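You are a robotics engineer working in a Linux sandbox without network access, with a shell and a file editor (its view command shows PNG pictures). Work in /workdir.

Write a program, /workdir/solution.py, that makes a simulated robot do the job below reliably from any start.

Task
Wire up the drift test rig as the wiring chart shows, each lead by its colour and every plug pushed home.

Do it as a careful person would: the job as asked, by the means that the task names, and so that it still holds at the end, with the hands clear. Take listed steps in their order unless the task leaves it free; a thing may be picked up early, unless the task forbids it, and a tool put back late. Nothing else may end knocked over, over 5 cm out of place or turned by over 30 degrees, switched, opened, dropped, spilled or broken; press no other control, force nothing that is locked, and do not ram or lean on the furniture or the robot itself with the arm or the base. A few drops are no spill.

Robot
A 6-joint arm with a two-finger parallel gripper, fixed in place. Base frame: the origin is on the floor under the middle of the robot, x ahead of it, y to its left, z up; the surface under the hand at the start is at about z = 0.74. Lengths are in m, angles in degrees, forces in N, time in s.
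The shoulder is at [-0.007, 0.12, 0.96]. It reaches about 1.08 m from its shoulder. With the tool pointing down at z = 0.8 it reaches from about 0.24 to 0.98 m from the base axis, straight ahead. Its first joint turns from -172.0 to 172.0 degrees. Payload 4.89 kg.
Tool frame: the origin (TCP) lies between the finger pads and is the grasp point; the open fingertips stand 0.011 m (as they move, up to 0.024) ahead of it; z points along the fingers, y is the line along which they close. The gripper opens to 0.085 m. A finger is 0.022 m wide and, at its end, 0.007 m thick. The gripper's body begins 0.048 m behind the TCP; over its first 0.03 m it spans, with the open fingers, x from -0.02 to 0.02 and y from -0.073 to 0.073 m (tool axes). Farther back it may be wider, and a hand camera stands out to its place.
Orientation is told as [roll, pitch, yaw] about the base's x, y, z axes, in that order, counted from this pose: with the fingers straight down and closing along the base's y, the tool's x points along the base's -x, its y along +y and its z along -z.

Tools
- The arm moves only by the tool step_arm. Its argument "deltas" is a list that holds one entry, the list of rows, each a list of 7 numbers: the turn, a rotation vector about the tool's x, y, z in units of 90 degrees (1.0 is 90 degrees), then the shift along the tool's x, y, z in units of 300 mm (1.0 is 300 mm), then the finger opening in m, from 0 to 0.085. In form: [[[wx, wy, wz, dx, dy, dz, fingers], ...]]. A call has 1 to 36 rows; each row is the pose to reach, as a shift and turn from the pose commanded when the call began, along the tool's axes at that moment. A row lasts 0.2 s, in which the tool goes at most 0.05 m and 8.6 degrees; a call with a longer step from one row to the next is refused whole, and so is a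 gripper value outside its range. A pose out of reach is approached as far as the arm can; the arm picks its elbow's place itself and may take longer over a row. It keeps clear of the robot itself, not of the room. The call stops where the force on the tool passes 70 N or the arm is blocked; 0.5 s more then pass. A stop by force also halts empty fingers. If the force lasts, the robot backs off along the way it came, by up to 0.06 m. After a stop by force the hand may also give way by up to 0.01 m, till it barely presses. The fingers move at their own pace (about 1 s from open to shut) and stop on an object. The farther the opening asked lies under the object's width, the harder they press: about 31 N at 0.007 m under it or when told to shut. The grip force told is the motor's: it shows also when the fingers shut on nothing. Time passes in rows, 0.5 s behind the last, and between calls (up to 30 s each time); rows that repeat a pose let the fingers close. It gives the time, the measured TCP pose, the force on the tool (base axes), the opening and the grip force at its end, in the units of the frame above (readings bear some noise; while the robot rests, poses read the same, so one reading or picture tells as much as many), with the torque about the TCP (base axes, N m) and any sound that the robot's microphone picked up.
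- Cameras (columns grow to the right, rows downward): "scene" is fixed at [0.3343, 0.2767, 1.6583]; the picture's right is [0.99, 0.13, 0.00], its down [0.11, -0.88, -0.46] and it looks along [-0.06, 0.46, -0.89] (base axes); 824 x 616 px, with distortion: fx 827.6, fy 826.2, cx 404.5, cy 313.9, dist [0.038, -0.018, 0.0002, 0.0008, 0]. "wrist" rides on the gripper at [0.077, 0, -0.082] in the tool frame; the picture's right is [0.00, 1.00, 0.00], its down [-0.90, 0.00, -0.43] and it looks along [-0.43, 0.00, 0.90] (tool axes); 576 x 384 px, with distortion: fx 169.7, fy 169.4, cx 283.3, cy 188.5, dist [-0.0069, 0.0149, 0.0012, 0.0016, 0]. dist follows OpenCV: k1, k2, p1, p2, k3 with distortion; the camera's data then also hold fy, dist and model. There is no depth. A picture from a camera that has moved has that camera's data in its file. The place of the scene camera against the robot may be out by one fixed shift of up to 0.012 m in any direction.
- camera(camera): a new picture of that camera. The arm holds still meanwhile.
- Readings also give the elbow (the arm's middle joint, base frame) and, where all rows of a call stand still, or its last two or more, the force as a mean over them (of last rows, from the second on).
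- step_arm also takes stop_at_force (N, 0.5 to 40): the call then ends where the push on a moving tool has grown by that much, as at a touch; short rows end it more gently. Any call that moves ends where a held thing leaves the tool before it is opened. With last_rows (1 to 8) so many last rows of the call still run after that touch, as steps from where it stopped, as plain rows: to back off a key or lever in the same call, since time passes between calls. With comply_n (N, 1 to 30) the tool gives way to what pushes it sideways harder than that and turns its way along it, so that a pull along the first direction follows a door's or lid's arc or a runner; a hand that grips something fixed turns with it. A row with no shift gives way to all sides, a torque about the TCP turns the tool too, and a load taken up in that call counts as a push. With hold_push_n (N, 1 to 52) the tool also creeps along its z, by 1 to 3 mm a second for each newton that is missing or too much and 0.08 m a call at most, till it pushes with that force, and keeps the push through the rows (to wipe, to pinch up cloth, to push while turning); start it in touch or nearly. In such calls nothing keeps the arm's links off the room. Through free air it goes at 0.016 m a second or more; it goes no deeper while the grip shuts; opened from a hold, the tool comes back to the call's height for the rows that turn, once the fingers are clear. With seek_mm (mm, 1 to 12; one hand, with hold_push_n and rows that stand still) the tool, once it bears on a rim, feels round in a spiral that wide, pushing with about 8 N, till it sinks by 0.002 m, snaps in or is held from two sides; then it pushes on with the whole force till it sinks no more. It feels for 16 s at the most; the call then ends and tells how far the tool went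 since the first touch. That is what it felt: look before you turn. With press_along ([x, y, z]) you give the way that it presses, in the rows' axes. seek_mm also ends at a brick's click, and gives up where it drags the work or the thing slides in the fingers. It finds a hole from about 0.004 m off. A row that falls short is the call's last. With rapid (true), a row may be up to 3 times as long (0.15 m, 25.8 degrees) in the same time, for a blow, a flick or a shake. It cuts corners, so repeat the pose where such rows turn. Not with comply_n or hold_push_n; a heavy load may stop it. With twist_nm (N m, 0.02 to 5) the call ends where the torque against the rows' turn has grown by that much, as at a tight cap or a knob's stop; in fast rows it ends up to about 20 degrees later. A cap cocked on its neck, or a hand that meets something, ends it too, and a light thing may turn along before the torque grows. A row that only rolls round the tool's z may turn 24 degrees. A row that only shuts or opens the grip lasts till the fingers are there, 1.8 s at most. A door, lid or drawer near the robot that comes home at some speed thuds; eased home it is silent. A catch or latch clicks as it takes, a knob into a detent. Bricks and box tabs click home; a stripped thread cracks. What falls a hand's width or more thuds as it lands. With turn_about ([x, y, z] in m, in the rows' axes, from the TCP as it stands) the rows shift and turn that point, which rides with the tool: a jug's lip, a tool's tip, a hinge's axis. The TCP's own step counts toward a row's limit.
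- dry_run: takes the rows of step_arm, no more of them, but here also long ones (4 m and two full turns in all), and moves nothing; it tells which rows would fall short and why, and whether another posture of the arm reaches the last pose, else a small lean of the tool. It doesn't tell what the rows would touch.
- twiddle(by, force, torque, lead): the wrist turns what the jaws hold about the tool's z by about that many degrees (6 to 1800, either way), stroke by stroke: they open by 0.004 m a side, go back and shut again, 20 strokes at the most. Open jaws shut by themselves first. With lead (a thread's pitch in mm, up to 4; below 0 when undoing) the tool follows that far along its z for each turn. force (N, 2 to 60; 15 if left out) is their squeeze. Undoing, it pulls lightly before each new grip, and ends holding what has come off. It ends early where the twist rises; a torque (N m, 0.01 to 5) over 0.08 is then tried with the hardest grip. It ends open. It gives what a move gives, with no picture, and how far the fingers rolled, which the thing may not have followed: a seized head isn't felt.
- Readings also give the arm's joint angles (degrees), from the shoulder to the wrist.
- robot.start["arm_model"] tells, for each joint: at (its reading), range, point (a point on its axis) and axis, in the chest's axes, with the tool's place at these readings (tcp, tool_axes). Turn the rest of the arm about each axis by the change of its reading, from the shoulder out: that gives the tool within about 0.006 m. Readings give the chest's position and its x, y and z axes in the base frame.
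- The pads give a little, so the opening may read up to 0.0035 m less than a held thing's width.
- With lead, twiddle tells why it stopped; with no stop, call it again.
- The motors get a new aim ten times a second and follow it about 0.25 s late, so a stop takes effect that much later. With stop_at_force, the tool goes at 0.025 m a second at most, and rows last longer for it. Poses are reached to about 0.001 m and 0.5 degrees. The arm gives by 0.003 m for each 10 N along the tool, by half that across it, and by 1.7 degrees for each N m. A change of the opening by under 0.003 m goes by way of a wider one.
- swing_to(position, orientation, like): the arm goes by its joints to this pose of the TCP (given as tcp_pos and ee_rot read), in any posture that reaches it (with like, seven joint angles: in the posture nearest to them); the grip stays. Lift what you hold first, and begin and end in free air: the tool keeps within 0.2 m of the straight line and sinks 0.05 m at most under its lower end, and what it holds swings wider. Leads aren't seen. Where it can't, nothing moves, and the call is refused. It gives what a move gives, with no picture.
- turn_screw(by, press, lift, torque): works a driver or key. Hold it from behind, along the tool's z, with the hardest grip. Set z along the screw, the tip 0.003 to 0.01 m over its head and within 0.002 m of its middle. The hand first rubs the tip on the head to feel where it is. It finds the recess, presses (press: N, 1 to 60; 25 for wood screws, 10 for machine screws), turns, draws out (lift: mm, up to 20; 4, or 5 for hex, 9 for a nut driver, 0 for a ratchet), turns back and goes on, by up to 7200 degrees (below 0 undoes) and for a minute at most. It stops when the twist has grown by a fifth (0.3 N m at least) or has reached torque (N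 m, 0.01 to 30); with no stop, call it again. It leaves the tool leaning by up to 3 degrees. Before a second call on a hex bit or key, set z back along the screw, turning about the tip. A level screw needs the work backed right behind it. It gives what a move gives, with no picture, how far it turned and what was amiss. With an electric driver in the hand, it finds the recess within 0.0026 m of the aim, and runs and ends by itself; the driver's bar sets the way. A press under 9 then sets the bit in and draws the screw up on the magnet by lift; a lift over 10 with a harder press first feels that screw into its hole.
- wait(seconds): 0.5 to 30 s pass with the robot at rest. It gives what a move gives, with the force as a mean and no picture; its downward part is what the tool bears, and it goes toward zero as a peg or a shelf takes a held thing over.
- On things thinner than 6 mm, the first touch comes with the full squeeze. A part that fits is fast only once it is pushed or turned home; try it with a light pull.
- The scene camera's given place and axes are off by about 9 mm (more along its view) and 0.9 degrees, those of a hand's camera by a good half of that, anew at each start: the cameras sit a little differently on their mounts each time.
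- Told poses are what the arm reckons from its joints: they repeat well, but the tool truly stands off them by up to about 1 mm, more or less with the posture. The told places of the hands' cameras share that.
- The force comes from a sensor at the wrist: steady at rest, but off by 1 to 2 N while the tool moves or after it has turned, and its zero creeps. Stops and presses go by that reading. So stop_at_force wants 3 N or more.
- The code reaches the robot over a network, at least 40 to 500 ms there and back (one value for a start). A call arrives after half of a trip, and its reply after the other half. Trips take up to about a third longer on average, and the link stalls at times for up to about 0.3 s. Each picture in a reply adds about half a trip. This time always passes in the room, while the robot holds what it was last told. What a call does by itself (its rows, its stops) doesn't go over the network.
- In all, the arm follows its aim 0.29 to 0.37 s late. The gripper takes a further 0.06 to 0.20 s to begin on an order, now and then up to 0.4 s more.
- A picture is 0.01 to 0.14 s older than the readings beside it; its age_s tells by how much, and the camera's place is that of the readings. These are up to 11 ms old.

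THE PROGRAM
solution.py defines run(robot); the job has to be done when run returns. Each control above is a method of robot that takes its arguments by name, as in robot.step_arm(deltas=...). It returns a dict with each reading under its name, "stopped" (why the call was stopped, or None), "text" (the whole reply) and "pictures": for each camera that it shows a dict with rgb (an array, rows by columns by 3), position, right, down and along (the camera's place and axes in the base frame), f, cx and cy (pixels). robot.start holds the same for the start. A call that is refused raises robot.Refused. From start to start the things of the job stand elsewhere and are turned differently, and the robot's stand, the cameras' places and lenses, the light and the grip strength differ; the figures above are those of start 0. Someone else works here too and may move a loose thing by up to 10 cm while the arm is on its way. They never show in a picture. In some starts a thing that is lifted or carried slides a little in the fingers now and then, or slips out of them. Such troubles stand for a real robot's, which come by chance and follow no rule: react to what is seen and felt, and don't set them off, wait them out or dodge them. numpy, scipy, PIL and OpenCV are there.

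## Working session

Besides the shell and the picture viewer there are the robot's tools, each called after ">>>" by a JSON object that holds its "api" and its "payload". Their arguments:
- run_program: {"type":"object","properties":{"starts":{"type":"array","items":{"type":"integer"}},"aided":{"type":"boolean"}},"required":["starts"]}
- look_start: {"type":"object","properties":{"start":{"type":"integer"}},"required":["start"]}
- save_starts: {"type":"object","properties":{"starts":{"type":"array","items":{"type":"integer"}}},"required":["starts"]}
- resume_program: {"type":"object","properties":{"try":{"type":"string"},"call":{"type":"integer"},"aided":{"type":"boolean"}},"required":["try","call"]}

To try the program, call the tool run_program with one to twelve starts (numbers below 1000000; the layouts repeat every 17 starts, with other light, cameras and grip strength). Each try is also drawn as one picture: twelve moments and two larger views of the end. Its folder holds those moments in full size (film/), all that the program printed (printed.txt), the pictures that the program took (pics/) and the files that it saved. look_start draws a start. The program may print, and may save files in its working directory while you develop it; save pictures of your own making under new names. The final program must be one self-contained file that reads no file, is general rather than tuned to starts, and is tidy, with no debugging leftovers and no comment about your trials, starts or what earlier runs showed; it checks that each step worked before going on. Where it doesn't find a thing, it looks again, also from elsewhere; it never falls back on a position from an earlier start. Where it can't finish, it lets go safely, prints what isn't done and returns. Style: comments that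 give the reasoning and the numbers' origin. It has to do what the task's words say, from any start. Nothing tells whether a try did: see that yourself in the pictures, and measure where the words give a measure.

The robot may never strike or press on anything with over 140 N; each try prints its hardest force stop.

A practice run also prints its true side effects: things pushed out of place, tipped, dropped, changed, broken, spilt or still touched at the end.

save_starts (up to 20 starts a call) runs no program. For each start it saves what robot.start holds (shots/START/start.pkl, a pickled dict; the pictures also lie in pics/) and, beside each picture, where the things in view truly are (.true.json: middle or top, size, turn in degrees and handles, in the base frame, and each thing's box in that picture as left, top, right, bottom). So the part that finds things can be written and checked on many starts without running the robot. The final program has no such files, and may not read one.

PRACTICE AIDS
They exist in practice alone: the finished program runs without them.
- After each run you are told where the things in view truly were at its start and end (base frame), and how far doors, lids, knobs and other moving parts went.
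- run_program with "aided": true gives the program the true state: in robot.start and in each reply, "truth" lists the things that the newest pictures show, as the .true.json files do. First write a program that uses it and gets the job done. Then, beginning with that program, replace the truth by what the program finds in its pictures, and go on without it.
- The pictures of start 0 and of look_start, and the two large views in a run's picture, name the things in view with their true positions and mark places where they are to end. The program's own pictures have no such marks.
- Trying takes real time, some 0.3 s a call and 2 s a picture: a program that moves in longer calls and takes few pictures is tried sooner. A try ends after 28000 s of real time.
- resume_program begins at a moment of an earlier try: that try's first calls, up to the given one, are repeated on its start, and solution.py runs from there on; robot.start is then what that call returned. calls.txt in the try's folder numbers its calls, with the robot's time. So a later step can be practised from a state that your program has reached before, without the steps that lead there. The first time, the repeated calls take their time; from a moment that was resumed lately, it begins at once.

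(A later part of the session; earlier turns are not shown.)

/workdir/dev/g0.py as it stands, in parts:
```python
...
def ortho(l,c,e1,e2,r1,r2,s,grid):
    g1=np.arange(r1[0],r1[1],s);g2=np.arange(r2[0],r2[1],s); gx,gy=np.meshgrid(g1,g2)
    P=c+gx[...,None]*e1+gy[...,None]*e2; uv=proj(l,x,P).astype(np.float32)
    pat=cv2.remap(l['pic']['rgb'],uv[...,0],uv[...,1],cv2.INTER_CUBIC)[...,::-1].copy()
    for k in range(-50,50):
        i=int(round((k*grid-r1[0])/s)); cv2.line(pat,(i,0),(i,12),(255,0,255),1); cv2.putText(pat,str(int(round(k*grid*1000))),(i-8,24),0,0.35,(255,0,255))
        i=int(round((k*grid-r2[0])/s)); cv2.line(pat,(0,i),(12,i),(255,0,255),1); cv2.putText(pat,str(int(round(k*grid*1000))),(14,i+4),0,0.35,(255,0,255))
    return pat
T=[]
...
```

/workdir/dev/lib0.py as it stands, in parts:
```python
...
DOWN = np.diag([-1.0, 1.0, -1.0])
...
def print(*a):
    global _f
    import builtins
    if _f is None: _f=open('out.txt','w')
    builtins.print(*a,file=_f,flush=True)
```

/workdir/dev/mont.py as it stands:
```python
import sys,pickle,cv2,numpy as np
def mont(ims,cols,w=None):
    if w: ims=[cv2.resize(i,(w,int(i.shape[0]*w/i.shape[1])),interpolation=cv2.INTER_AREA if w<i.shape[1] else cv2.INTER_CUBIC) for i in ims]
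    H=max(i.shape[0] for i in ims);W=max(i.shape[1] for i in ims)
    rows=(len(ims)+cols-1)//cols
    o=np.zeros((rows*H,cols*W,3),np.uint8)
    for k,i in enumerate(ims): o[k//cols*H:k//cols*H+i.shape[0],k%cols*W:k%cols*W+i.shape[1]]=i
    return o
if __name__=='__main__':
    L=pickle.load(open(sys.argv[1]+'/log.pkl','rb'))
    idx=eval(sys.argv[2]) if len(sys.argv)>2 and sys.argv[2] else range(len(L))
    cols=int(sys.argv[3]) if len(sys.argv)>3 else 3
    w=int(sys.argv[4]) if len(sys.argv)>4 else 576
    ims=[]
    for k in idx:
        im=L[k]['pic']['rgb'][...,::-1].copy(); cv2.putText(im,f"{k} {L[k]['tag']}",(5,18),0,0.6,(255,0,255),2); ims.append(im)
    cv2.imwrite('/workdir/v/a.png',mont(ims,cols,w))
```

```bash
cd /workdir; cat $(ls -d runs/* | tail -1)/out.txt
```

```text
over 30.1 [ 0.2 -0.5  2.7] [-0.2  0.2 -0.2] [-3.2 -2.8  0.3] 0.012 None  (array([ 0.3, -0.7, 26. ]), 1)
over 31.5 [-0.4  0.3  3.7] [ 0.2 -0.2  0.3] [-3.6 -2.9  0.1] 0.012 None  (array([ 0.3,  0.7, 27. ]), 1)
over 32.9 [0.2 0.  3. ] [-0.2  0.2 -0.2] [-3.4 -2.6  0.3] 0.012 None  (array([ 0.3,  0.7, 27. ]), 1)
over 34.2 [ 0.  -0.2  2.8] [-0.  -0.1  0.1] [-3.2 -2.8  0.2] 0.012 None  (array([ 1.,  0., 26.]), 1)
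h 1 35.9 [ 0.1 -0.2  0.8] [-0.  -0.1  0.1] [-3.1 -3.2  0.3] 0.012 None  (array([ 1.,  0., 24.]), 1)
h 0 37.5 [-0.2 -0.1  0.1] [-0.  -0.1  0.1] [-3.3 -2.5  0.4] 0.012 None  (array([-0.4, -0. , 24. ]), 1)
h -1 39.0 [-0.1 -0.1 -1. ] [-0.  -0.1  0.1] [-3.5 -2.9  0.8] 0.012 None  (array([ 0.3, -0.7, 22. ]), 1)
h -2 40.6 [ 0.4 -0.  -1.7] [-0.  -0.   0.1] [-2.7 -2.8  0.9] 0.012 None  (array([ 1.,  0., 22.]), 1)
h -4 42.2 [ 0.7  0.3 -3.1] [-0.1  0.2  0. ] [-2.  -2.3  2.4] 0.012 None  (array([ 1.,  0., 20.]), 1)
h -6 43.7 [ 0.8  0.3 -4.5] [-0.1  0.2  0. ] [-1.5 -1.5  4.1] 0.012 None  (array([ 1.,  0., 19.]), 1)
h -8 45.3 [ 0.8 -0.  -6.8] [-0.2  0.2 -0. ] [-0.2 -1.3  3.3] 0.012 None  (array([ 1.,  0., 17.]), 1)
h -10 46.9 [ 0.4  0.2 -8.2] [-0.1  0.3  0. ] [-2.1 -1.4  6. ] 0.012 None  (array([ 1.,  0., 15.]), 1)
h -11 48.4 [ 0.5  0.2 -8.5] [-0.2  0.5 -0. ] [-1.  -0.7  6.5] 0.012 None  (array([ 1.,  0., 15.]), 0)
h -12 50.0 [ 0.9  0.3 -8.5] [-0.1  0.4  0. ] [-2.5 -1.8  6.9] 0.012 None  (array([ 1.,  0., 15.]), 0)
h -13 51.6 [ 0.9  0.3 -9. ] [0.  0.4 0.1] [-3.2 -1.9  8.5] 0.012 None  (array([ 1.,  0., 14.]), 0)
h -14 53.2 [ 0.7  0.1 -9.7] [0.  0.5 0.1] [-3.3 -1.8  9.4] 0.012 None  (array([ 1.,  0., 14.]), 0)
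h -15 54.7 [  0.8   0.1 -10. ] [0.  0.6 0.1] [-3.4 -1.6 10.5] 0.012 None  (array([ 0.3,  0.7, 14. ]), 0)
h -16 56.3 [  0.4   0.3 -12.3] [0.  0.4 0.1] [-2.7 -1.7  8.6] 0.012 snap  (array([ 1.,  0., 11.]), 0)
h -17 57.9 [  0.7   0.2 -12.9] [0.  0.4 0.1] [-2.8 -2.1  8.8] 0.012 None  (array([ 1.,  0., 11.]), 0)
h -18 59.4 [  0.8   0.2 -13.8] [0.  0.5 0.1] [-3.5 -1.6  9.3] 0.012 None  (array([ 0.3,  0.7, 10. ]), 0)
h -16 61.0 [  0.7   0.2 -13.9] [0.  0.3 0.1] [-2.5 -1.8  5.9] 0.012 None  (array([ 1.,  0., 10.]), 0)
h -14 62.6 [  0.7   0.2 -13.9] [0.  0.1 0.1] [-1.9 -1.9  2.3] 0.012 None  (array([ 1.,  0., 10.]), 1)
h -13 64.1 [  0.7   0.2 -13.8] [-0.  -0.1  0.1] [-2.8 -2.1 -1.4] 0.012 None  (array([ 1.,  0., 10.]), 1)
h -12 65.7 [  0.6   0.2 -13.8] [-0.  -0.4  0.1] [-3.9 -2.7 -5.2] 0.012 None  (array([ 1.,  0., 10.]), 1)
h -11 67.3 [  0.6   0.1 -13.3] [-0.2 -0.3 -0. ] [-2.6 -1.4 -7.9] 0.012 None  (array([ 1.,  0., 10.]), 1)
h -10 68.8 [  0.4   0.1 -12.7] [-0.2 -0.3  0.1] [-2.2 -0.  -7.7] 0.012 None  (array([ 1.,  0., 11.]), 1)
h -9 70.4 [  0.4   0.3 -11.2] [-0.2 -0.3  0.1] [-2.6 -0.1 -7.8] 0.012 None  (array([ 1.,  0., 12.]), 1)
h -8 72.0 [  0.6   0.3 -10.3] [-0.2 -0.3  0. ] [-3.  -0.1 -8.1] 0.012 None  (array([ 1.,  0., 13.]), 1)
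h -6 73.5 [ 0.6  0.3 -5.3] [-0.2  0.  -0. ] [-4.2  0.5 -2.7] 0.012 None  (array([ 1.,  0., 18.]), 1)
h -3 75.1 [ 0.4  0.1 -2.4] [-0.1  0.   0. ] [-3.9 -2.1  0.9] 0.012 pop  (array([ 1.,  0., 21.]), 1)
h 3 76.7 [0.3 0.1 3.1] [-0.  -0.1  0.1] [-3.2 -2.6 -0.1] 0.012 None  (array([ 1.,  0., 27.]), 1)
--- 1 0 0 79.4 [ 1.1 -0.8  3.2] [-0.  -0.1  0.1] [-3.4 -3.1  0. ] 0.012 None  (array([ 1.7, -0.7, 27. ]), 1)
STOP stopped in row 9: the force on the tool changed by as much as was asked; the commanded pose now lies on the row's line, as far along as the tool got
 81.8 [ 1.1  0.3 -3.4] [-0.1  0.   0. ] [-3.1  0.8 -0.1] 0.012 None stopped in row 9: the force on the tool changed by (array([ 1.,  0., 20.]), 1)
 84.0 [ 2.1 -0.7 15.3] [-0.2  0.1 -0. ] [-0.7  1.  -0.4] 0.012 None  (array([ 1.7, -0.7, 39. ]), 1)
--- -1 0 0 86.7 [-1.1  0.4  3. ] [ 0.2 -0.3  0. ] [ 0.5  0.2 -0.8] 0.012 None  (array([-1.1,  0.7, 27. ]), 2)
 89.7 [  0.6   0.6 -11.9] [ 0.3  0.8 -0. ] [ 2.3 -0.8  8.7] 0.012 None  (array([ 0.3,  0.7, 12. ]), 0)
 91.8 [-0.8  0.5  1. ] [ 0.2 -0.1 -0. ] [-0.7  0.3  0.4] 0.012 None  (array([ 0.3,  0.7, 25. ]), 1)
--- 0 1 0 94.6 [-0.3  0.7  2.2] [-0.1  0.3  0. ] [-0.3  0.2  0.3] 0.012 None  (array([ 0.3,  0.7, 26. ]), 1)
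 97.5 [  0.6   0.4 -13.5] [-0.1  0.6  0. ] [-0.9  0.4  8.2] 0.012 snap  (array([ 1.,  0., 10.]), 0)
 99.8 [0.6 0.8 0.8] [-0.2  0.  -0. ] [-0.8 -0.4  0.1] 0.012 pop  (array([ 0.3,  0.7, 24. ]), 1)
--- 0 -1 0 102.5 [ 0.6 -0.9  2.7] [-0.1  0.1  0. ] [-0.7  0.1  0.2] 0.012 None  (array([ 0.3, -0.7, 26. ]), 1)
 105.5 [  0.7   0.4 -12.2] [-0.4  0.6 -0.2] [-1.   3.4  8. ] 0.012 None  (array([ 1.,  0., 11.]), 1)
 107.6 [ 0.9 -1.4  0.7] [-0.1  0.   0. ] [ 0.1  0.1 -0.1] 0.012 None  (array([ 1. , -1.4, 24. ]), 1)
--- 2 0 0 110.3 [ 1.7 -0.5  3.3] [ 0.2 -0.3  0.1] [ 0.1 -0.3 -0.6] 0.012 None  (array([ 1.7, -0.7, 27. ]), 1)
 113.3 [  0.9   0.3 -12.9] [ 0.2  0.1 -0.1] [-3.8  1.3  8.5] 0.012 snap  (array([ 1.,  0., 11.]), 1)
 115.5 [ 1.4 -0.2  1. ] [ 0.2 -0.1 -0. ] [0.7 0.  0.1] 0.012 pop  (array([ 1.7,  0.7, 25. ]), 1)
--- -2 0 0 118.2 [-1.7 -0.5  2.9] [-0.1  0.3  0. ] [ 0.8  0.2 -0. ] 0.012 None  (array([-1.8, -0. , 27. ]), 1)
STOP stopped in row 9: the force on the tool changed by as much as was asked; the commanded pose now lies on the row's line, as far along as the tool got
 120.6 [-2.   0.3 -0.1] [-0.2  0.4 -0. ] [ 0.4 -0.2  2.4] 0.012 None stopped in row 9: the force on the tool changed by (array([-1.8, -0. , 23. ]), 1)
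 122.8 [-2.3 -0.2 16.6] [-0.3 -0.1 -0.1] [-0.1  0.1 -0.8] 0.012 None  (array([-1.8, -0. , 40. ]), 2)
--- 0 2 0 125.5 [0.2 1.5 3.1] [ 0.1  0.2 -0. ] [-0.3 -0.2  0.4] 0.012 None  (array([ 0.3,  2.1, 27. ]), 1)
 128.5 [  0.9   0.5 -12.7] [0.2 0.6 0.3] [-1.1 -2.6  7.4] 0.012 snap  (array([ 0.3,  0.7, 11. ]), 1)
 130.7 [0.3 1.6 1. ] [-0.1  0.1  0.1] [ 0.1  0.  -0.5] 0.012 pop  (array([ 1. ,  1.4, 24. ]), 1)
--- 0 -2 0 133.4 [-0.2 -1.7  3.7] [ 0.2 -0.3  0.1] [ 0.4 -0.2 -0.4] 0.012 None  (array([-0.4, -1.4, 27. ]), 2)
 136.4 [  1.    0.1 -10. ] [-0.1  0.5 -0.3] [-0.3  4.8 10.4] 0.012 None  (array([ 1.,  0., 13.]), 1)
 138.5 [-0.1 -2.3  1.2] [ 0.2 -0.3  0.1] [-0.7 -0.4 -0.7] 0.012 None  (array([ 0.3, -2.1, 25. ]), 2)
--- 3 0 0 141.3 [2.7 0.  2.9] [-0.1  0.1  0.1] [-0.7 -0.2 -0.5] 0.012 None  (array([ 2.4,  0. , 27. ]), 1)
STOP stopped in row 9: the force on the tool changed by as much as was asked; the commanded pose now lies on the row's line, as far along as the tool got
 143.6 [ 2.1  0.2 -1.3] [-0.1  0.2  0. ] [-1.3 -0.4  0.5] 0.012 None stopped in row 9: the force on the tool changed by (array([ 2.4,  0. , 22. ]), 1)
 145.8 [ 2.3 -0.1 16.6] [ 0.2 -0.1  0. ] [ 0.1  0.4 -1. ] 0.012 None  (array([ 2.4,  0. , 40. ]), 2)
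--- -3 0 0 148.6 [-3.2  0.1  3.2] [ 0.2 -0.1  0. ] [ 0.2  0.  -0.9] 0.012 None  (array([-3.3, -0. , 26. ]), 2)
STOP stopped in row 8: the force on the tool changed by as much as was asked; the commanded pose now lies on the row's line, as far along as the tool got
 150.7 [-3.2 -0.1 -0.1] [0.2 0.1 0. ] [0.5 0.1 1.7] 0.012 None stopped in row 8: the force on the tool changed by (array([-3.3, -0. , 23. ]), 1)
 152.9 [-3.6  0.4 17.2] [-0.2 -0.1  0. ] [-0.3  0.3  0.1] 0.012 None  (array([-3.3, -0. , 41. ]), 2)
--- 0 0 5 155.6 [-0.2  0.2  2.1] [-0.2 -5.2 -0. ] [-0.2  0.1  0.8] 0.012 None  (array([ 2.4,  0. , 26. ]), 7)
STOP stopped in row 11: the force on the tool changed by as much as was asked; the commanded pose now lies on the row's line, as far along as the tool got
 158.8 [ 0.5  0.2 -9. ] [ 0.  -4.5 -0.1] [1.  1.6 0.5] 0.012 None stopped in row 11: the force on the tool changed b (array([ 2.4,  0. , 15. ]), 6)
 161.0 [-0.3 -0.4  8.1] [-0.1 -5.3 -0.1] [ 0.  -0.1 -1.1] 0.012 None  (array([ 2.4,  0. , 32. ]), 7)
--- 0 0 -5 163.9 [ 0.6 -0.1  3.4] [0.1 4.8 0. ] [-0.3  0.1  0. ] 0.012 None  (array([-1.8, -0. , 27. ]), 3)
 166.9 [ 1.1  0.4 -9.3] [ 0.1  5.7 -0.1] [-0.   1.3 12.4] 0.012 None  (array([-1.1,  0.7, 14. ]), 4)
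 169.1 [-0.1 -0.5  1. ] [0.1 4.8 0. ] [ 0.  -0.1 -1.2] 0.012 None  (array([-1.8, -0. , 24. ]), 3)
--- 0 0 10 172.0 [-0.1 -0.6  3. ] [ 0.2 -9.9  0. ] [ 0.7  0.1 -1.5] 0.012 None  (array([ 4.5, -0.7, 26. ]), 11)
STOP stopped in row 11: the force on the tool changed by as much as was asked; the commanded pose now lies on the row's line, as far along as the tool got
 174.9 [ 0.1  0.2 -7.2] [-0.  -9.5  0.2] [0.6 0.  0.6] 0.012 None stopped in row 11: the force on the tool changed b (array([ 4.5,  0.7, 16. ]), 11)
 177.1 [-0.3 -0.5  9.8] [ 0.1 -9.7  0.3] [-0.7 -1.1 -0.5] 0.012 None  (array([ 3.8,  0. , 33. ]), 11)
--- 0 0 -10 180.2 [0.3 0.2 2.7] [ 0.2 10.   0.2] [-1.4 -0.5  0.3] 0.012 None  (array([-3.3, -0. , 26. ]), 9)
STOP stopped in row 11: the force on the tool changed by as much as was asked; the commanded pose now lies on the row's line, as far along as the tool got
 183.2 [ 1.2  0.3 -7.3] [ 0.1 10.4  0.1] [ 1.4 -0.1  1.4] 0.012 None stopped in row 11: the force on the tool changed b (array([-2.5,  0.7, 16. ]), 9)
 185.3 [-0.  -0.7  9.7] [-0.1 10.1  0. ] [ 0.3 -0.3  0.3] 0.012 None  (array([-4. , -0.7, 33. ]), 9)
```

```bash
cd /workdir; cat > dev/g1.py <<'EOF'
exec(open('dev/ba0.py').read().split('for l in L:')[0])
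exec('def ortho'+open('dev/g0.py').read().split('def ortho')[1].split('T=[]')[0])
x=np.zeros(6);T=[]
for s,ax in [(15,0),(16,0),(13,0),(14,1)]:
    d=pickle.load(open(f'shots/{s}/start.pkl','rb'))
    p=d['pictures']['scene']; p['rgb']=(255*(p['rgb']/255)**0.55).astype(np.uint8)
    print(s,DOWN@(p['position']-d['tcp_pos']))
    T.append(ortho({'pic':p},np.array(d['tcp_pos']),DOWN[:,ax],DOWN[:,2],(-0.13,0.13),(-0.25,0.06),0.0006,0.02))
cv2.imwrite('v/a.png',mont(T,4))
EOF
python3 dev/g1.py
```

```text
15 [-0.1154 -0.3655 -0.7919]
16 [-0.0036 -0.5545 -0.282 ]
13 [-0.1847 -0.1997 -0.4082]
14 [-0.8807 -0.4205 -0.3411]
```

View /workdir/v/a.png

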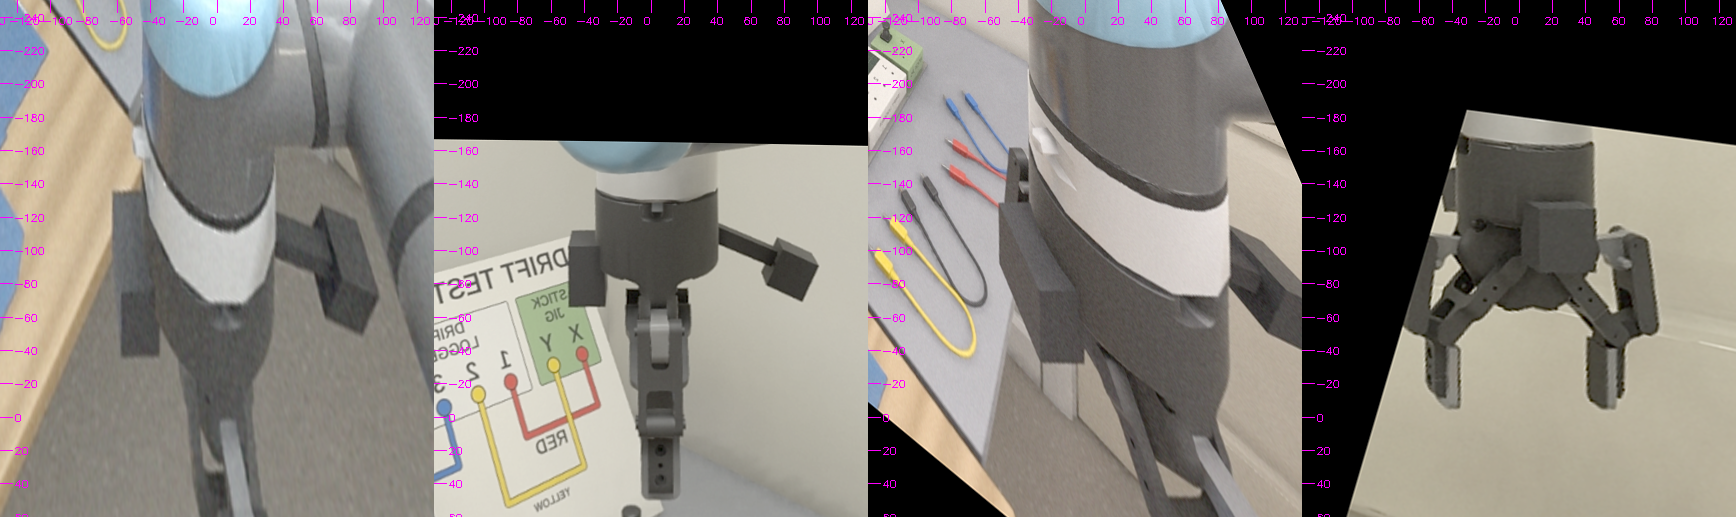

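```bash
mkdir -p /workdir/src; cd /workdir; cat > src/a_base.py <<'EOF'
"""Wire up the drift test rig as its chart shows.

The sockets face up and the plugs lie flat, so each plug is pinched with the hand leaning along it;
half a turn of the wrist then points the pin down while the hand stays on the robot's side of the
rig, away from the chart. A lead is springy and keeps its U: with one plug in, the other hangs pin
down in front of the rig, where it is found and pinched in the same way.

Once the rig is found, everything is told in the rig's frame: the origin is on the bench under the
leftmost socket, x points to the chart, y to the left and z up. Metres, degrees and newtons.
"""
import itertools
from collections import namedtuple

import cv2
import numpy as np
from scipy import ndimage
from scipy.optimize import least_squares
from scipy.spatial.transform import Rotation

# ---------------------------------------------------------------------------------------------
# The things' make, measured in rectified pictures of the wrist camera.

BENCH_Z = 0.74   # base frame, from the robot's description; the sockets' fit corrects it
TOP = 0.046      # height of the devices' tops over the bench
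SOCKET_NAMES = ("stick jig X", "stick jig Y", "logger 1", "logger 2", "logger 3", "logger 5 V",
                "trigger jig OUT", "power supply 5 V")
SOCKETS = np.array([[0.0, -y, TOP] for y in (0, 0.036, 0.087, 0.123, 0.159, 0.195, 0.25, 0.309)])
# The rig from above, as rectangles: x from, x to, y from, y to, RGB.
RIG_PAINT = ((-0.021, 0.069, -0.060, 0.018, (125, 160, 100)),    # stick jig
             (-0.021, 0.069, -0.216, -0.068, (220, 220, 215)),   # logger
             (0.035, 0.063, -0.206, -0.077, (45, 55, 45)),       # its display
             (-0.021, 0.069, -0.276, -0.224, (235, 155, 70)),    # trigger jig
             (-0.021, 0.069, -0.334, -0.284, (160, 165, 170)))   # power supply
COLOURS = ("red", "yellow", "blue", "black")
HALF_WIDTH, HALF_LENGTH = 0.006, 0.011    # of a plug's square body
RELIEF = 0.011                            # length of the cone between body and cable
PIN = {"red": 0.014, "yellow": 0.014, "blue": 0.014, "black": 0.0095}

# The gripper, from the robot's description.
OPEN = 0.085
CAMERA_AT = np.array([0.077, 0.0, -0.082])
PAD_CORNER = np.array([-0.011, 0.0, 0.024])   # of the nearly shut fingertips, away from the camera
DOWN = np.diag([-1.0, 1.0, -1.0])             # the tool's axes at zero roll, pitch and yaw
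X, Y, Z = np.eye(3)


class Trouble(Exception):
    """A step did not work; the text says what was seen or felt."""


# ---------------------------------------------------------------------------------------------
# Geometry

def unit(v):
    return v / (np.linalg.norm(v, axis=-1, keepdims=True) + 1e-12)


def turn(axis, degrees):
    return Rotation.from_rotvec(np.asarray(axis) * degrees, degrees=True).as_matrix()


def wrap(degrees):
    return (degrees + 180.0) % 360.0 - 180.0


def angle_between(axes_a, axes_b):
    return np.degrees(Rotation.from_matrix(axes_a.T @ axes_b).magnitude())


def ramp(value, zero_at, one_at):
    return np.clip((value - zero_at) / (one_at - zero_at), 0.0, 1.0)


def grid(*ticks):
    return np.stack(np.meshgrid(*ticks, indexing="ij"), axis=-1)


def attitude(yaw, roll, lean):
    """The tool's axes. A positive lean raises the camera; at no roll the fingers close level."""
    return turn(Z, yaw) @ turn(X, roll) @ turn(Y, lean) @ DOWN


def attitude_angles(axes):
    return Rotation.from_matrix(axes @ DOWN).as_euler("ZXY", degrees=True)


EOF
cat > src/b_arm.py <<'EOF'
# ---------------------------------------------------------------------------------------------
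# The arm

class Arm:
    """Moves the tool to poses that are told in a frame of choice, minding the joints' ranges."""

    def __init__(self, robot):
        self.robot = robot
        self.reading = robot.start
        self.grip = min(OPEN, robot.start["gripper_width"])
        self.origin, self.frame = np.zeros(3), np.eye(3)
        model = robot.start["arm_model"]
        point = np.array(model["point"])
        self.ranges = np.array(model["range"])
        self.foot = np.array(robot.start["chest position"]) + point[0]
        self.upper_arm = np.linalg.norm(np.cross(point[3] - point[1], model["axis"][1]))
        self.forearm = np.linalg.norm(np.cross(point[4] - point[3], model["axis"][1]))
        self.wrist_aside = (point[6] - point[0]) @ model["axis"][1]
        self.wrist_link = (point[4] - point[6]) @ model["axis"][5]
        self.hand_length = (model["tcp"] - point[5]) @ model["axis"][6]

    @property
    def place(self):
        return (self.reading["tcp_pos"] - self.origin) @ self.frame

    @property
    def axes(self):
        told = Rotation.from_euler("xyz", self.reading["ee_rot"], degrees=True).as_matrix()
        return self.frame.T @ told @ DOWN

    @property
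    def force(self):
        return np.array(self.reading.get("mean force", self.reading["contact_force"])) @ self.frame

    @property
    def width(self):
        return self.reading["gripper_width"]

    @property
    def last_joint(self):
        return self.reading["joint angles"][6]

    def joints(self, place, axes):
        """The joint angles for a pose, with the elbow up and the wrist as at the start."""
        across, _, ahead = (self.frame @ axes).T
        wrist = self.origin + self.frame @ place - self.hand_length * ahead - self.foot
        aside = min(1.0, self.wrist_aside / np.hypot(wrist[0], wrist[1]))
        swivel = np.arctan2(wrist[1], wrist[0]) - np.arcsin(aside)
        out = np.array([np.cos(swivel), np.sin(swivel), 0.0])
        hinge = np.array([-out[1], out[0], 0.0])
        link = unit(np.cross(hinge, ahead))
        end = wrist + self.wrist_link * link
        reach, height = end @ out, end[2]
        a, b = self.upper_arm, self.forearm
        elbow = np.arccos(np.clip((reach ** 2 + height ** 2 - a * a - b * b) / (2 * a * b), -1, 1))
        shoulder = np.arctan2(reach, height) - np.arctan2(b * np.sin(elbow), a + b * np.cos(elbow))
        nod = shoulder + elbow + np.arctan2(-link[2], -link @ out)
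        twist = np.arctan2(np.cross(link, across) @ ahead, link @ across)
        return np.degrees([swivel, shoulder, 0.0, elbow, nod, np.arccos(hinge @ ahead), twist])

    def reaches(self, place, axes):
        """Whether every joint stays 1.5 degrees short of its ends (the third is a dummy)."""
        joints = self.joints(place, axes)
        spare = np.minimum(joints - self.ranges[:, 0], self.ranges[:, 1] - joints)
        return np.delete(spare, 2).min() > 1.5

    def eased(self, place, axes, twist):
        """The axes, rolled as far as needed to keep the last joint on the side where twist lies."""
        needed = twist + wrap(self.joints(place, axes)[6] - twist)
        allowed = np.clip(needed, self.ranges[6, 0] + 1.5, self.ranges[6, 1] - 1.5)
        return axes @ turn(Z, allowed - needed)

    def _rows(self, way, step, turn_step):
        """Poses along straight lines; the yaw goes round the way that the last joint allows."""
        rows, place, axes = [], self.place, self.axes
        for goal, goal_axes in way:
            joints, angles = self.joints(place, axes), attitude_angles(axes)
            joint_change = self.joints(goal, goal_axes) - joints
            change = attitude_angles(goal_axes) - angles
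            yaw_by_joints = joint_change[0] - joint_change[6]
            change[0] = yaw_by_joints + wrap(change[0] - yaw_by_joints)
            count = int(max(np.linalg.norm(goal - place) / step,
                            np.linalg.norm(change) / turn_step)) + 1
            for part in np.arange(1, count + 1) / count:
                at = place + part * (goal - place)
                rows.append((at, self.eased(at, attitude(*(angles + part * change)),
                                            joints[6] + part * joint_change[6])))
            place, axes = rows[-1]
        return rows

    def go(self, *way, grip=None, step=0.035, turn_step=7.0, rest=0, **options):
        """Go through the poses (place, axes). Returns why the arm stopped early, or None."""
        if grip is not None:
            self.grip = grip
        rows = self._rows(way, step, turn_step)
        rows += rows[-1:] * rest
        for first in range(0, len(rows), 36):
            place, axes = self.place, self.axes
            deltas = [np.r_[Rotation.from_matrix(axes.T @ row_axes).as_rotvec(degrees=True) / 90,
                            (at - place) @ axes / 0.3, self.grip].tolist()
                      for at, row_axes in rows[first:first + 36]]
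            self.reading = self.robot.step_arm(deltas=[deltas], **options)
            if self.reading["stopped"]:
                return self.reading["stopped"]
        return None

    def shift(self, by, **options):
        return self.go((self.place + by, self.axes), **options)

    def fingers(self, opening):
        self.grip = opening
        self.reading = self.robot.step_arm(deltas=[[[0.0] * 6 + [opening]]])


EOF
cat > src/c_rig.py <<'EOF'
# ---------------------------------------------------------------------------------------------
# Pictures

class View:
    """A picture with its camera, in the frame (origin, frame).

    mount is the camera's error on its mount: a shift and a rotation vector in its own axes.
    """

    def __init__(self, picture, mount=np.zeros(6), origin=np.zeros(3), frame=np.eye(3)):
        told = np.column_stack([picture["right"], picture["down"], picture["along"]])
        self.picture = picture
        self.rgb = np.asarray(picture["rgb"], np.float32)
        self.eye = (picture["position"] + told @ mount[:3] - origin) @ frame
        self.axes = frame.T @ told @ Rotation.from_rotvec(mount[3:]).as_matrix()

    def project(self, points):
        """Column and row of points, by OpenCV's lens model; what lies behind lands outside."""
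        lens = self.picture
        k1, k2, p1, p2, k3 = (float(k) for k in lens.get("dist", np.zeros(5)))
        seen = (points - self.eye.astype(points.dtype)) @ self.axes.astype(points.dtype)
        depth = np.maximum(seen[..., 2], 1e-4)
        a, b = seen[..., 0] / depth, seen[..., 1] / depth
        # The polynomial holds only as far as the picture's corners.
        r2 = np.minimum(a * a + b * b, 1.2 * (lens["cx"] ** 2 + lens["cy"] ** 2) / lens["f"] ** 2)
        gain = 1 + r2 * (k1 + r2 * (k2 + r2 * k3)) + np.clip(2 * (p1 * b + p2 * a), -0.1, 0.1)
        return np.stack([lens["f"] * (a * gain + p2 * r2) + lens["cx"],
                         lens.get("fy", lens["f"]) * (b * gain + p1 * r2) + lens["cy"]], axis=-1)

    def sample(self, image, points):
        """The image's values where the points are seen; NaN outside the picture."""
        pixels = self.project(points).reshape(-1, 2).astype(np.float32)
        count = len(pixels)
        # remap takes no map with a side over 32767, so the list is folded into rows.
        folded = np.pad(pixels, ((0, 256 - count % 256), (0, 0))).reshape(-1, 256, 2)
        values = cv2.remap(image, folded, None, cv2.INTER_LINEAR, borderValue=(np.nan,) * 3)
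        values = values.reshape(-1, *image.shape[2:])[:count]
        return values.reshape(points.shape[:-1] + image.shape[2:])

    def ray(self, pixel):
        lens = self.picture
        matrix = np.array([[lens["f"], 0, lens["cx"]], [0, lens.get("fy", lens["f"]), lens["cy"]],
                           [0, 0, 1.0]])
        plain = cv2.undistortPoints(np.array([[pixel]], float), matrix,
                                    np.array(lens.get("dist", np.zeros(5)), float))
        return self.axes @ unit(np.r_[plain[0, 0], 1.0])

    def at_height(self, pixel, z):
        ray = self.ray(pixel)
        return self.eye + ray * (z - self.eye[2]) / min(ray[2], -0.05)


def likeness_to_paint(seen, paint):
    """Correlation of rows of seen colours with painted ones; blind to exposure and colour cast."""
    known = np.isfinite(seen)
    mean = np.nansum(seen, -2, keepdims=True) / np.maximum(known.sum(-2, keepdims=True), 1)
    seen, paint = np.where(known, seen - mean, 0.0), paint - paint.mean(0)
    # Hue tells more than brightness, which shadows change, so half of the brightness is taken out.
    seen, paint = (c - 0.5 * c.mean(-1, keepdims=True) for c in (seen, paint))
    spread = np.sqrt((seen ** 2).sum((-2, -1)) * (paint ** 2).sum())
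    return (seen * paint).sum((-2, -1)) / (spread + 1e-6)


def green_spots(view):
    """The middles of the largest green patches: the stick jig, and its box on the chart."""
    red, green, blue = cv2.split(cv2.GaussianBlur(view.rgb, (0, 0), 1.5))
    mask = (green > 1.1 * red + 4) & (green > 1.25 * blue + 4)
    _, _, stats, middles = cv2.connectedComponentsWithStats(mask.astype(np.uint8))
    areas = stats[1:, cv2.CC_STAT_AREA]
    return [middles[1 + k] for k in np.argsort(-areas)[:6] if areas[k] > 80]


# ---------------------------------------------------------------------------------------------
# Finding the rig

def match_rig(view):
    """Lay the rig's painted top over each green patch. Returns (likeness, origin, yaw)."""
    points = grid(np.arange(-0.0285, 0.078, 0.005), np.arange(-0.3425, 0.03, 0.005), [TOP])
    points = points.reshape(-1, 3)
    paint = np.full(points.shape, 110.0)
    for x0, x1, y0, y1, colour in RIG_PAINT:
        paint[np.all((points[:, :2] > (x0, y0)) & (points[:, :2] < (x1, y1)), axis=1)] = colour
    jig = np.array([0.024, -0.021, 0.0])   # the stick jig's middle

    def best_of(poses):
        laid = np.array([(points - jig) @ turn(Z, yaw).T + (x, y, BENCH_Z) for x, y, yaw in poses])
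        scores = likeness_to_paint(view.sample(view.rgb, laid), paint)
        return scores.max(), poses[scores.argmax()]

    found = [(0.0, np.zeros(3), 0.0)]
    moves = grid(*[(-1, 0, 1)] * 3).reshape(-1, 3)
    for spot in green_spots(view):
        x, y, _ = view.at_height(spot, BENCH_Z + 0.8 * TOP)
        score, pose = best_of(np.array([(x, y, yaw) for yaw in range(-180, 180, 4)]))
        for size in np.repeat([4, 2, 1, 0.5], 3):
            score, pose = best_of(pose + size * moves * (0.002, 0.002, 0.5))
        found.append((score, np.r_[pose[:2], BENCH_Z] - turn(Z, pose[2]) @ jig, pose[2]))
    return max(found, key=lambda match: match[0])


def find_hole(view, near, within):
    """The pixel of the small dark spot near a point of a level top, or None."""
    ticks = np.arange(-40, 41) * 0.0003
    offsets = grid(ticks, ticks, [0.0])[:, :, 0]
    patch = view.sample(view.rgb, near + offsets).max(-1)
    if not np.isfinite(patch).all() or np.percentile(patch, 12) < 0.55 * np.percentile(patch, 90):
        return None   # out of the picture, or partly behind a finger
    patch = cv2.GaussianBlur(patch, (0, 0), 2)
    # Closing with a disc of 9 mm wipes out a hole and leaves the top's own brightness.
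    top = cv2.morphologyEx(patch, cv2.MORPH_CLOSE,
                           cv2.getStructuringElement(cv2.MORPH_ELLIPSE, (31, 31)))
    dark = (top - patch) / (top + 10)
    spot = cv2.GaussianBlur(dark, (0, 0), 4) * (np.linalg.norm(offsets, axis=-1) < within)
    peak = np.unravel_index(spot.argmax(), spot.shape)
    if spot[peak] < 0.12:
        return None
    weight = ramp(dark / dark[peak], 0.4, 0.7)
    weight *= np.linalg.norm(offsets - offsets[peak], axis=-1) < 0.005
    return view.project(near + np.tensordot(weight, offsets, 2) / weight.sum())


def fit_rig(pictures, origin, yaw):
    """Fit the rig's pose and the wrist camera's error on its mount to the sockets seen.

    The pictures are taken up one by one, so that each is searched with what the earlier ones
    told. Returns origin, yaw, mount and, for each picture, how many sockets agree within a pixel.
    """
    def sockets(guess):
        return guess[:3] + SOCKETS @ turn(Z, guess[3]).T

    def misses(guess):
        return [View(picture, guess[4:]).project(sockets(guess))[which] - pixels
                for picture, which, pixels in sightings]

    def residuals(guess):
        # A pixel is good to about 0.3; the mount is told to about 5 mm and half a degree.
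        told = np.r_[(guess[2] - BENCH_Z) / 0.01, guess[4:7] / 0.005, guess[7:] / 0.01]
        return np.r_[np.concatenate(misses(guess)).ravel() / 0.3, told]

    best = np.r_[origin, yaw, np.zeros(6)]
    rounds = [(pictures[:count + 1], 0.008) for count in range(len(pictures))]
    for some, within in rounds + [(pictures, 0.003)]:
        sightings = []
        for picture in some:
            view = View(picture, best[4:])
            holes = [find_hole(view, socket, within) for socket in sockets(best)]
            which = [k for k, hole in enumerate(holes) if hole is not None]
            sightings.append((picture, which, np.reshape([holes[k] for k in which], (-1, 2))))
        best = least_squares(residuals, best, loss="soft_l1", x_scale="jac").x
    agreeing = [int((np.linalg.norm(miss, axis=1) < 1.0).sum()) for miss in misses(best)]
    return best[:3], best[3], best[4:], agreeing


EOF
cat > dev/t_rig.py <<'EOF'
import pickle,json,time
for f in ['a_base','b_arm','c_rig']: exec(open(f'/workdir/src/{f}.py').read())
np.set_printoptions(precision=3,suppress=True,linewidth=200)
class R: pass
for i in range(17):
    d=pickle.load(open(f'shots/{i}/start.pkl','rb')); r=R(); r.start=d; a=Arm(r)
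    t=time.time()
    s,o,y=match_rig(View(d['pictures']['scene'])); w=match_rig(View(d['pictures']['wrist']))
    T={(x['name'],tuple(x['centre'])):x for c in ['scene','wrist'] for x in json.load(open(f'shots/{i}/pics/000_{c}.true.json'))['things']}
    P=np.array([(x['centre']-o)@turn(Z,y) for x in T.values() if 'plug' in x['name']])
    m=[np.array(x['centre']) for x in T.values() if x['name']=='blue mailer left inner wall']
    print(i,abs(a.joints(a.place,a.axes)-d['joint angles']).max().round(2),round(s,2),o,y,'|',round(w[0],2),w[1]-o,round(time.time()-t,1),P.min(0),P.max(0),(m[0]-o)@turn(Z,45) if m else '')
L=[l['pic'] for l in pickle.load(open('runs/002_start0/log.pkl','rb')) if l['cam']=='wrist']
s,o,y=match_rig(View(L[0])); print(s,o,y); t=time.time()
o,y,m,n=fit_rig([L[k] for k in (0,4,6,9,10)],o,y); print(o*1000,y,m*1000,n,time.time()-t)
EOF
python3 dev/t_rig.py
```

```text
0 0.09 0.86 [0.29  0.834 0.74 ] 44.75 | 0.84 [ 0.021 -0.     0.   ] 0.3 [-0.119 -0.326  0.006] [-0.071  0.005  0.007] [-0.089 -0.436  0.001]
1 0.1 0.82 [0.423 0.846 0.74 ] 44.75 | 0.54 [ 0.019 -0.028  0.   ] 0.3 [-0.087 -0.333  0.006] [-0.061  0.003  0.006] 
2 0.08 0.79 [0.37  0.777 0.74 ] 44.5 | 0.56 [-0.007 -0.014  0.   ] 0.3 [-0.164 -0.318  0.006] [-0.102  0.001  0.006] 
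3 0.08 0.7 [0.315 0.781 0.74 ] 44.25 | 0.44 [ 0.003 -0.006  0.   ] 0.4 [-0.191 -0.309  0.006] [-0.087  0.005  0.006] 
4 0.07 0.34 [0.516 0.856 0.74 ] 157.25 | 0.26 [-0.278  0.257  0.   ] 0.2 [-0.294  0.144  0.006] [0.033 0.298 0.006] 
5 0.06 0.75 [0.497 0.777 0.74 ] 43.0 | 0.35 [-0.003 -0.068  0.   ] 0.2 [-0.163 -0.361  0.006] [-0.105 -0.015  0.006] 
6 0.07 0.82 [0.365 0.818 0.74 ] 44.25 | 0.45 [-0.029 -0.024  0.   ] 0.3 [-0.188 -0.316  0.006] [-0.12   0.025  0.006] 
7 0.07 0.83 [0.45  0.771 0.74 ] 44.75 | 0.28 [ 0.584 -0.754  0.   ] 0.2 [-0.126 -0.332  0.006] [-0.11   0.01   0.006] 
8 0.03 0.82 [0.377 0.856 0.74 ] 44.5 | 0.23 [ 0.523 -0.735  0.   ] 0.2 [-0.172 -0.323  0.006] [-0.114  0.017  0.006] 
9 0.1 0.82 [0.33  0.788 0.74 ] 46.0 | 0.0 [-0.33  -0.788 -0.74 ] 0.2 [-0.157 -0.301  0.006] [-0.062  0.011  0.006] 
10 0.06 0.65 [0.327 0.85  0.74 ] 44.75 | 0.0 [-0.327 -0.85  -0.74 ] 0.2 [-0.181 -0.352  0.006] [-0.112  0.003  0.006] 
11 0.06 0.83 [0.464 0.762 0.74 ] 44.25 | 0.71 [-0.033  0.001  0.   ] 0.2 [-0.165 -0.299  0.006] [-0.086  0.036  0.006] 
12 0.08 0.74 [0.445 0.814 0.74 ] 46.5 | 0.41 [ 0.03  -0.021  0.   ] 0.3 [-0.134 -0.363  0.006] [-0.065  0.01   0.006] 
13 0.07 0.84 [0.471 0.709 0.74 ] 45.5 | 0.81 [0.008 0.005 0.   ] 0.3 [-0.12  -0.311  0.006] [-0.076  0.017  0.006] 
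14 0.11 0.76 [0.481 0.815 0.74 ] 44.25 | 0.0 [-0.481 -0.815 -0.74 ] 0.2 [-0.174 -0.328  0.006] [-0.117 -0.039  0.006] 
15 0.06 0.84 [0.436 0.852 0.74 ] 43.75 | 0.28 [ 0.528 -0.755  0.   ] 0.2 [-0.149 -0.29   0.006] [-0.076  0.037  0.006] 
16 0.07 0.81 [0.401 0.709 0.74 ] 44.75 | 0.84 [0.012 0.016 0.   ] 0.3 [-0.121 -0.312  0.006] [-0.056  0.068  0.006] [-0.08  -0.419  0.001]
0.8518507381635092 [0.308 0.836 0.74 ] 44.5
[305.41  832.336 739.945] 45.00000924974984 [-0.196 -0.93   0.06   7.322  0.867 -1.447] [8, 8, 7, 8, 8] 0.41467976570129395
```

```bash
cd /workdir; cat > dev/g2.py <<'EOF'
import pickle,json,time,sys; sys.path.insert(0,'dev')
from mont import mont
for f in ['a_base','b_arm','c_rig']: exec(open(f'/workdir/src/{f}.py').read())
L=pickle.load(open('runs/004_start0/log.pkl','rb'))
print([t for l in L for t in l['truth'] if 'chart' in t['name']][0])
o=np.array([305.41,832.336,739.945])/1000; m=np.array([-0.3,-1.1,-0.1,6.6,1.5,-2])/1000; F=turn(Z,45)
print((np.array([0.534,0.906,0.873])-o)@F)
V=[View(L[k]['pic'],m,o,F) for k in (8,6,4)]
def pts(x,yaw,lean,s=0.0005):
    g=grid(np.arange(0.34,-0.01,-s),np.arange(0.26,-0.26,-s))
    R=turn(Z,yaw)@turn(Y,lean)
    return np.array([x,-0.11,0])+g[...,:1]*R[:,2]+g[...,1:]*R[:,1]
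from scipy.optimize import minimize
def cost(q):
    P=pts(*q,0.002)[25:-10,30:-30]; a,b=[v.sample(cv2.GaussianBlur(v.rgb,(0,0),1).mean(-1),P) for v in V[:2]]; k=np.isfinite(a+b)
    return -np.corrcoef(a[k],b[k])[0,1]
r=min((minimize(cost,[0.118,2,l],method='Nelder-Mead') for l in (20,25,30,35)),key=lambda r:r.fun); print(r.x,r.fun)
im=np.nan_to_num(V[0].sample(V[0].rgb,pts(*r.x))).astype(np.uint8)[...,::-1].copy()
for k in range(-26,27,2): i=int((0.26-k/100)/0.0005); cv2.line(im,(i,0),(i,700),(255,0,255),1) if k%10==0 else cv2.line(im,(i,0),(i,12),(255,0,255),1); cv2.putText(im,str(k),(i-8,24),0,0.4,(255,0,255))
for k in range(0,34,2): i=int((0.34-k/100)/0.0005); cv2.line(im,(0,i),(1040 if k%10==0 else 12,i),(255,0,255),1); cv2.putText(im,str(k),(14,i+4),0,0.4,(255,0,255))
cv2.imwrite('v/a.png',im)
EOF
python3 dev/g2.py
```

```text
{'name': 'wiring chart', 'centre': [0.534, 0.906, 0.873], 'size': [0.42, 0.193, 0.265], 'yaw': -43.0, 'tilt': 0, 'foot_top_z': [0.74, 1.005]}
[ 0.21372585 -0.10954923  0.133055  ]
[ 0.11891133  1.98990338 28.58217243] -0.9758324333882006
```

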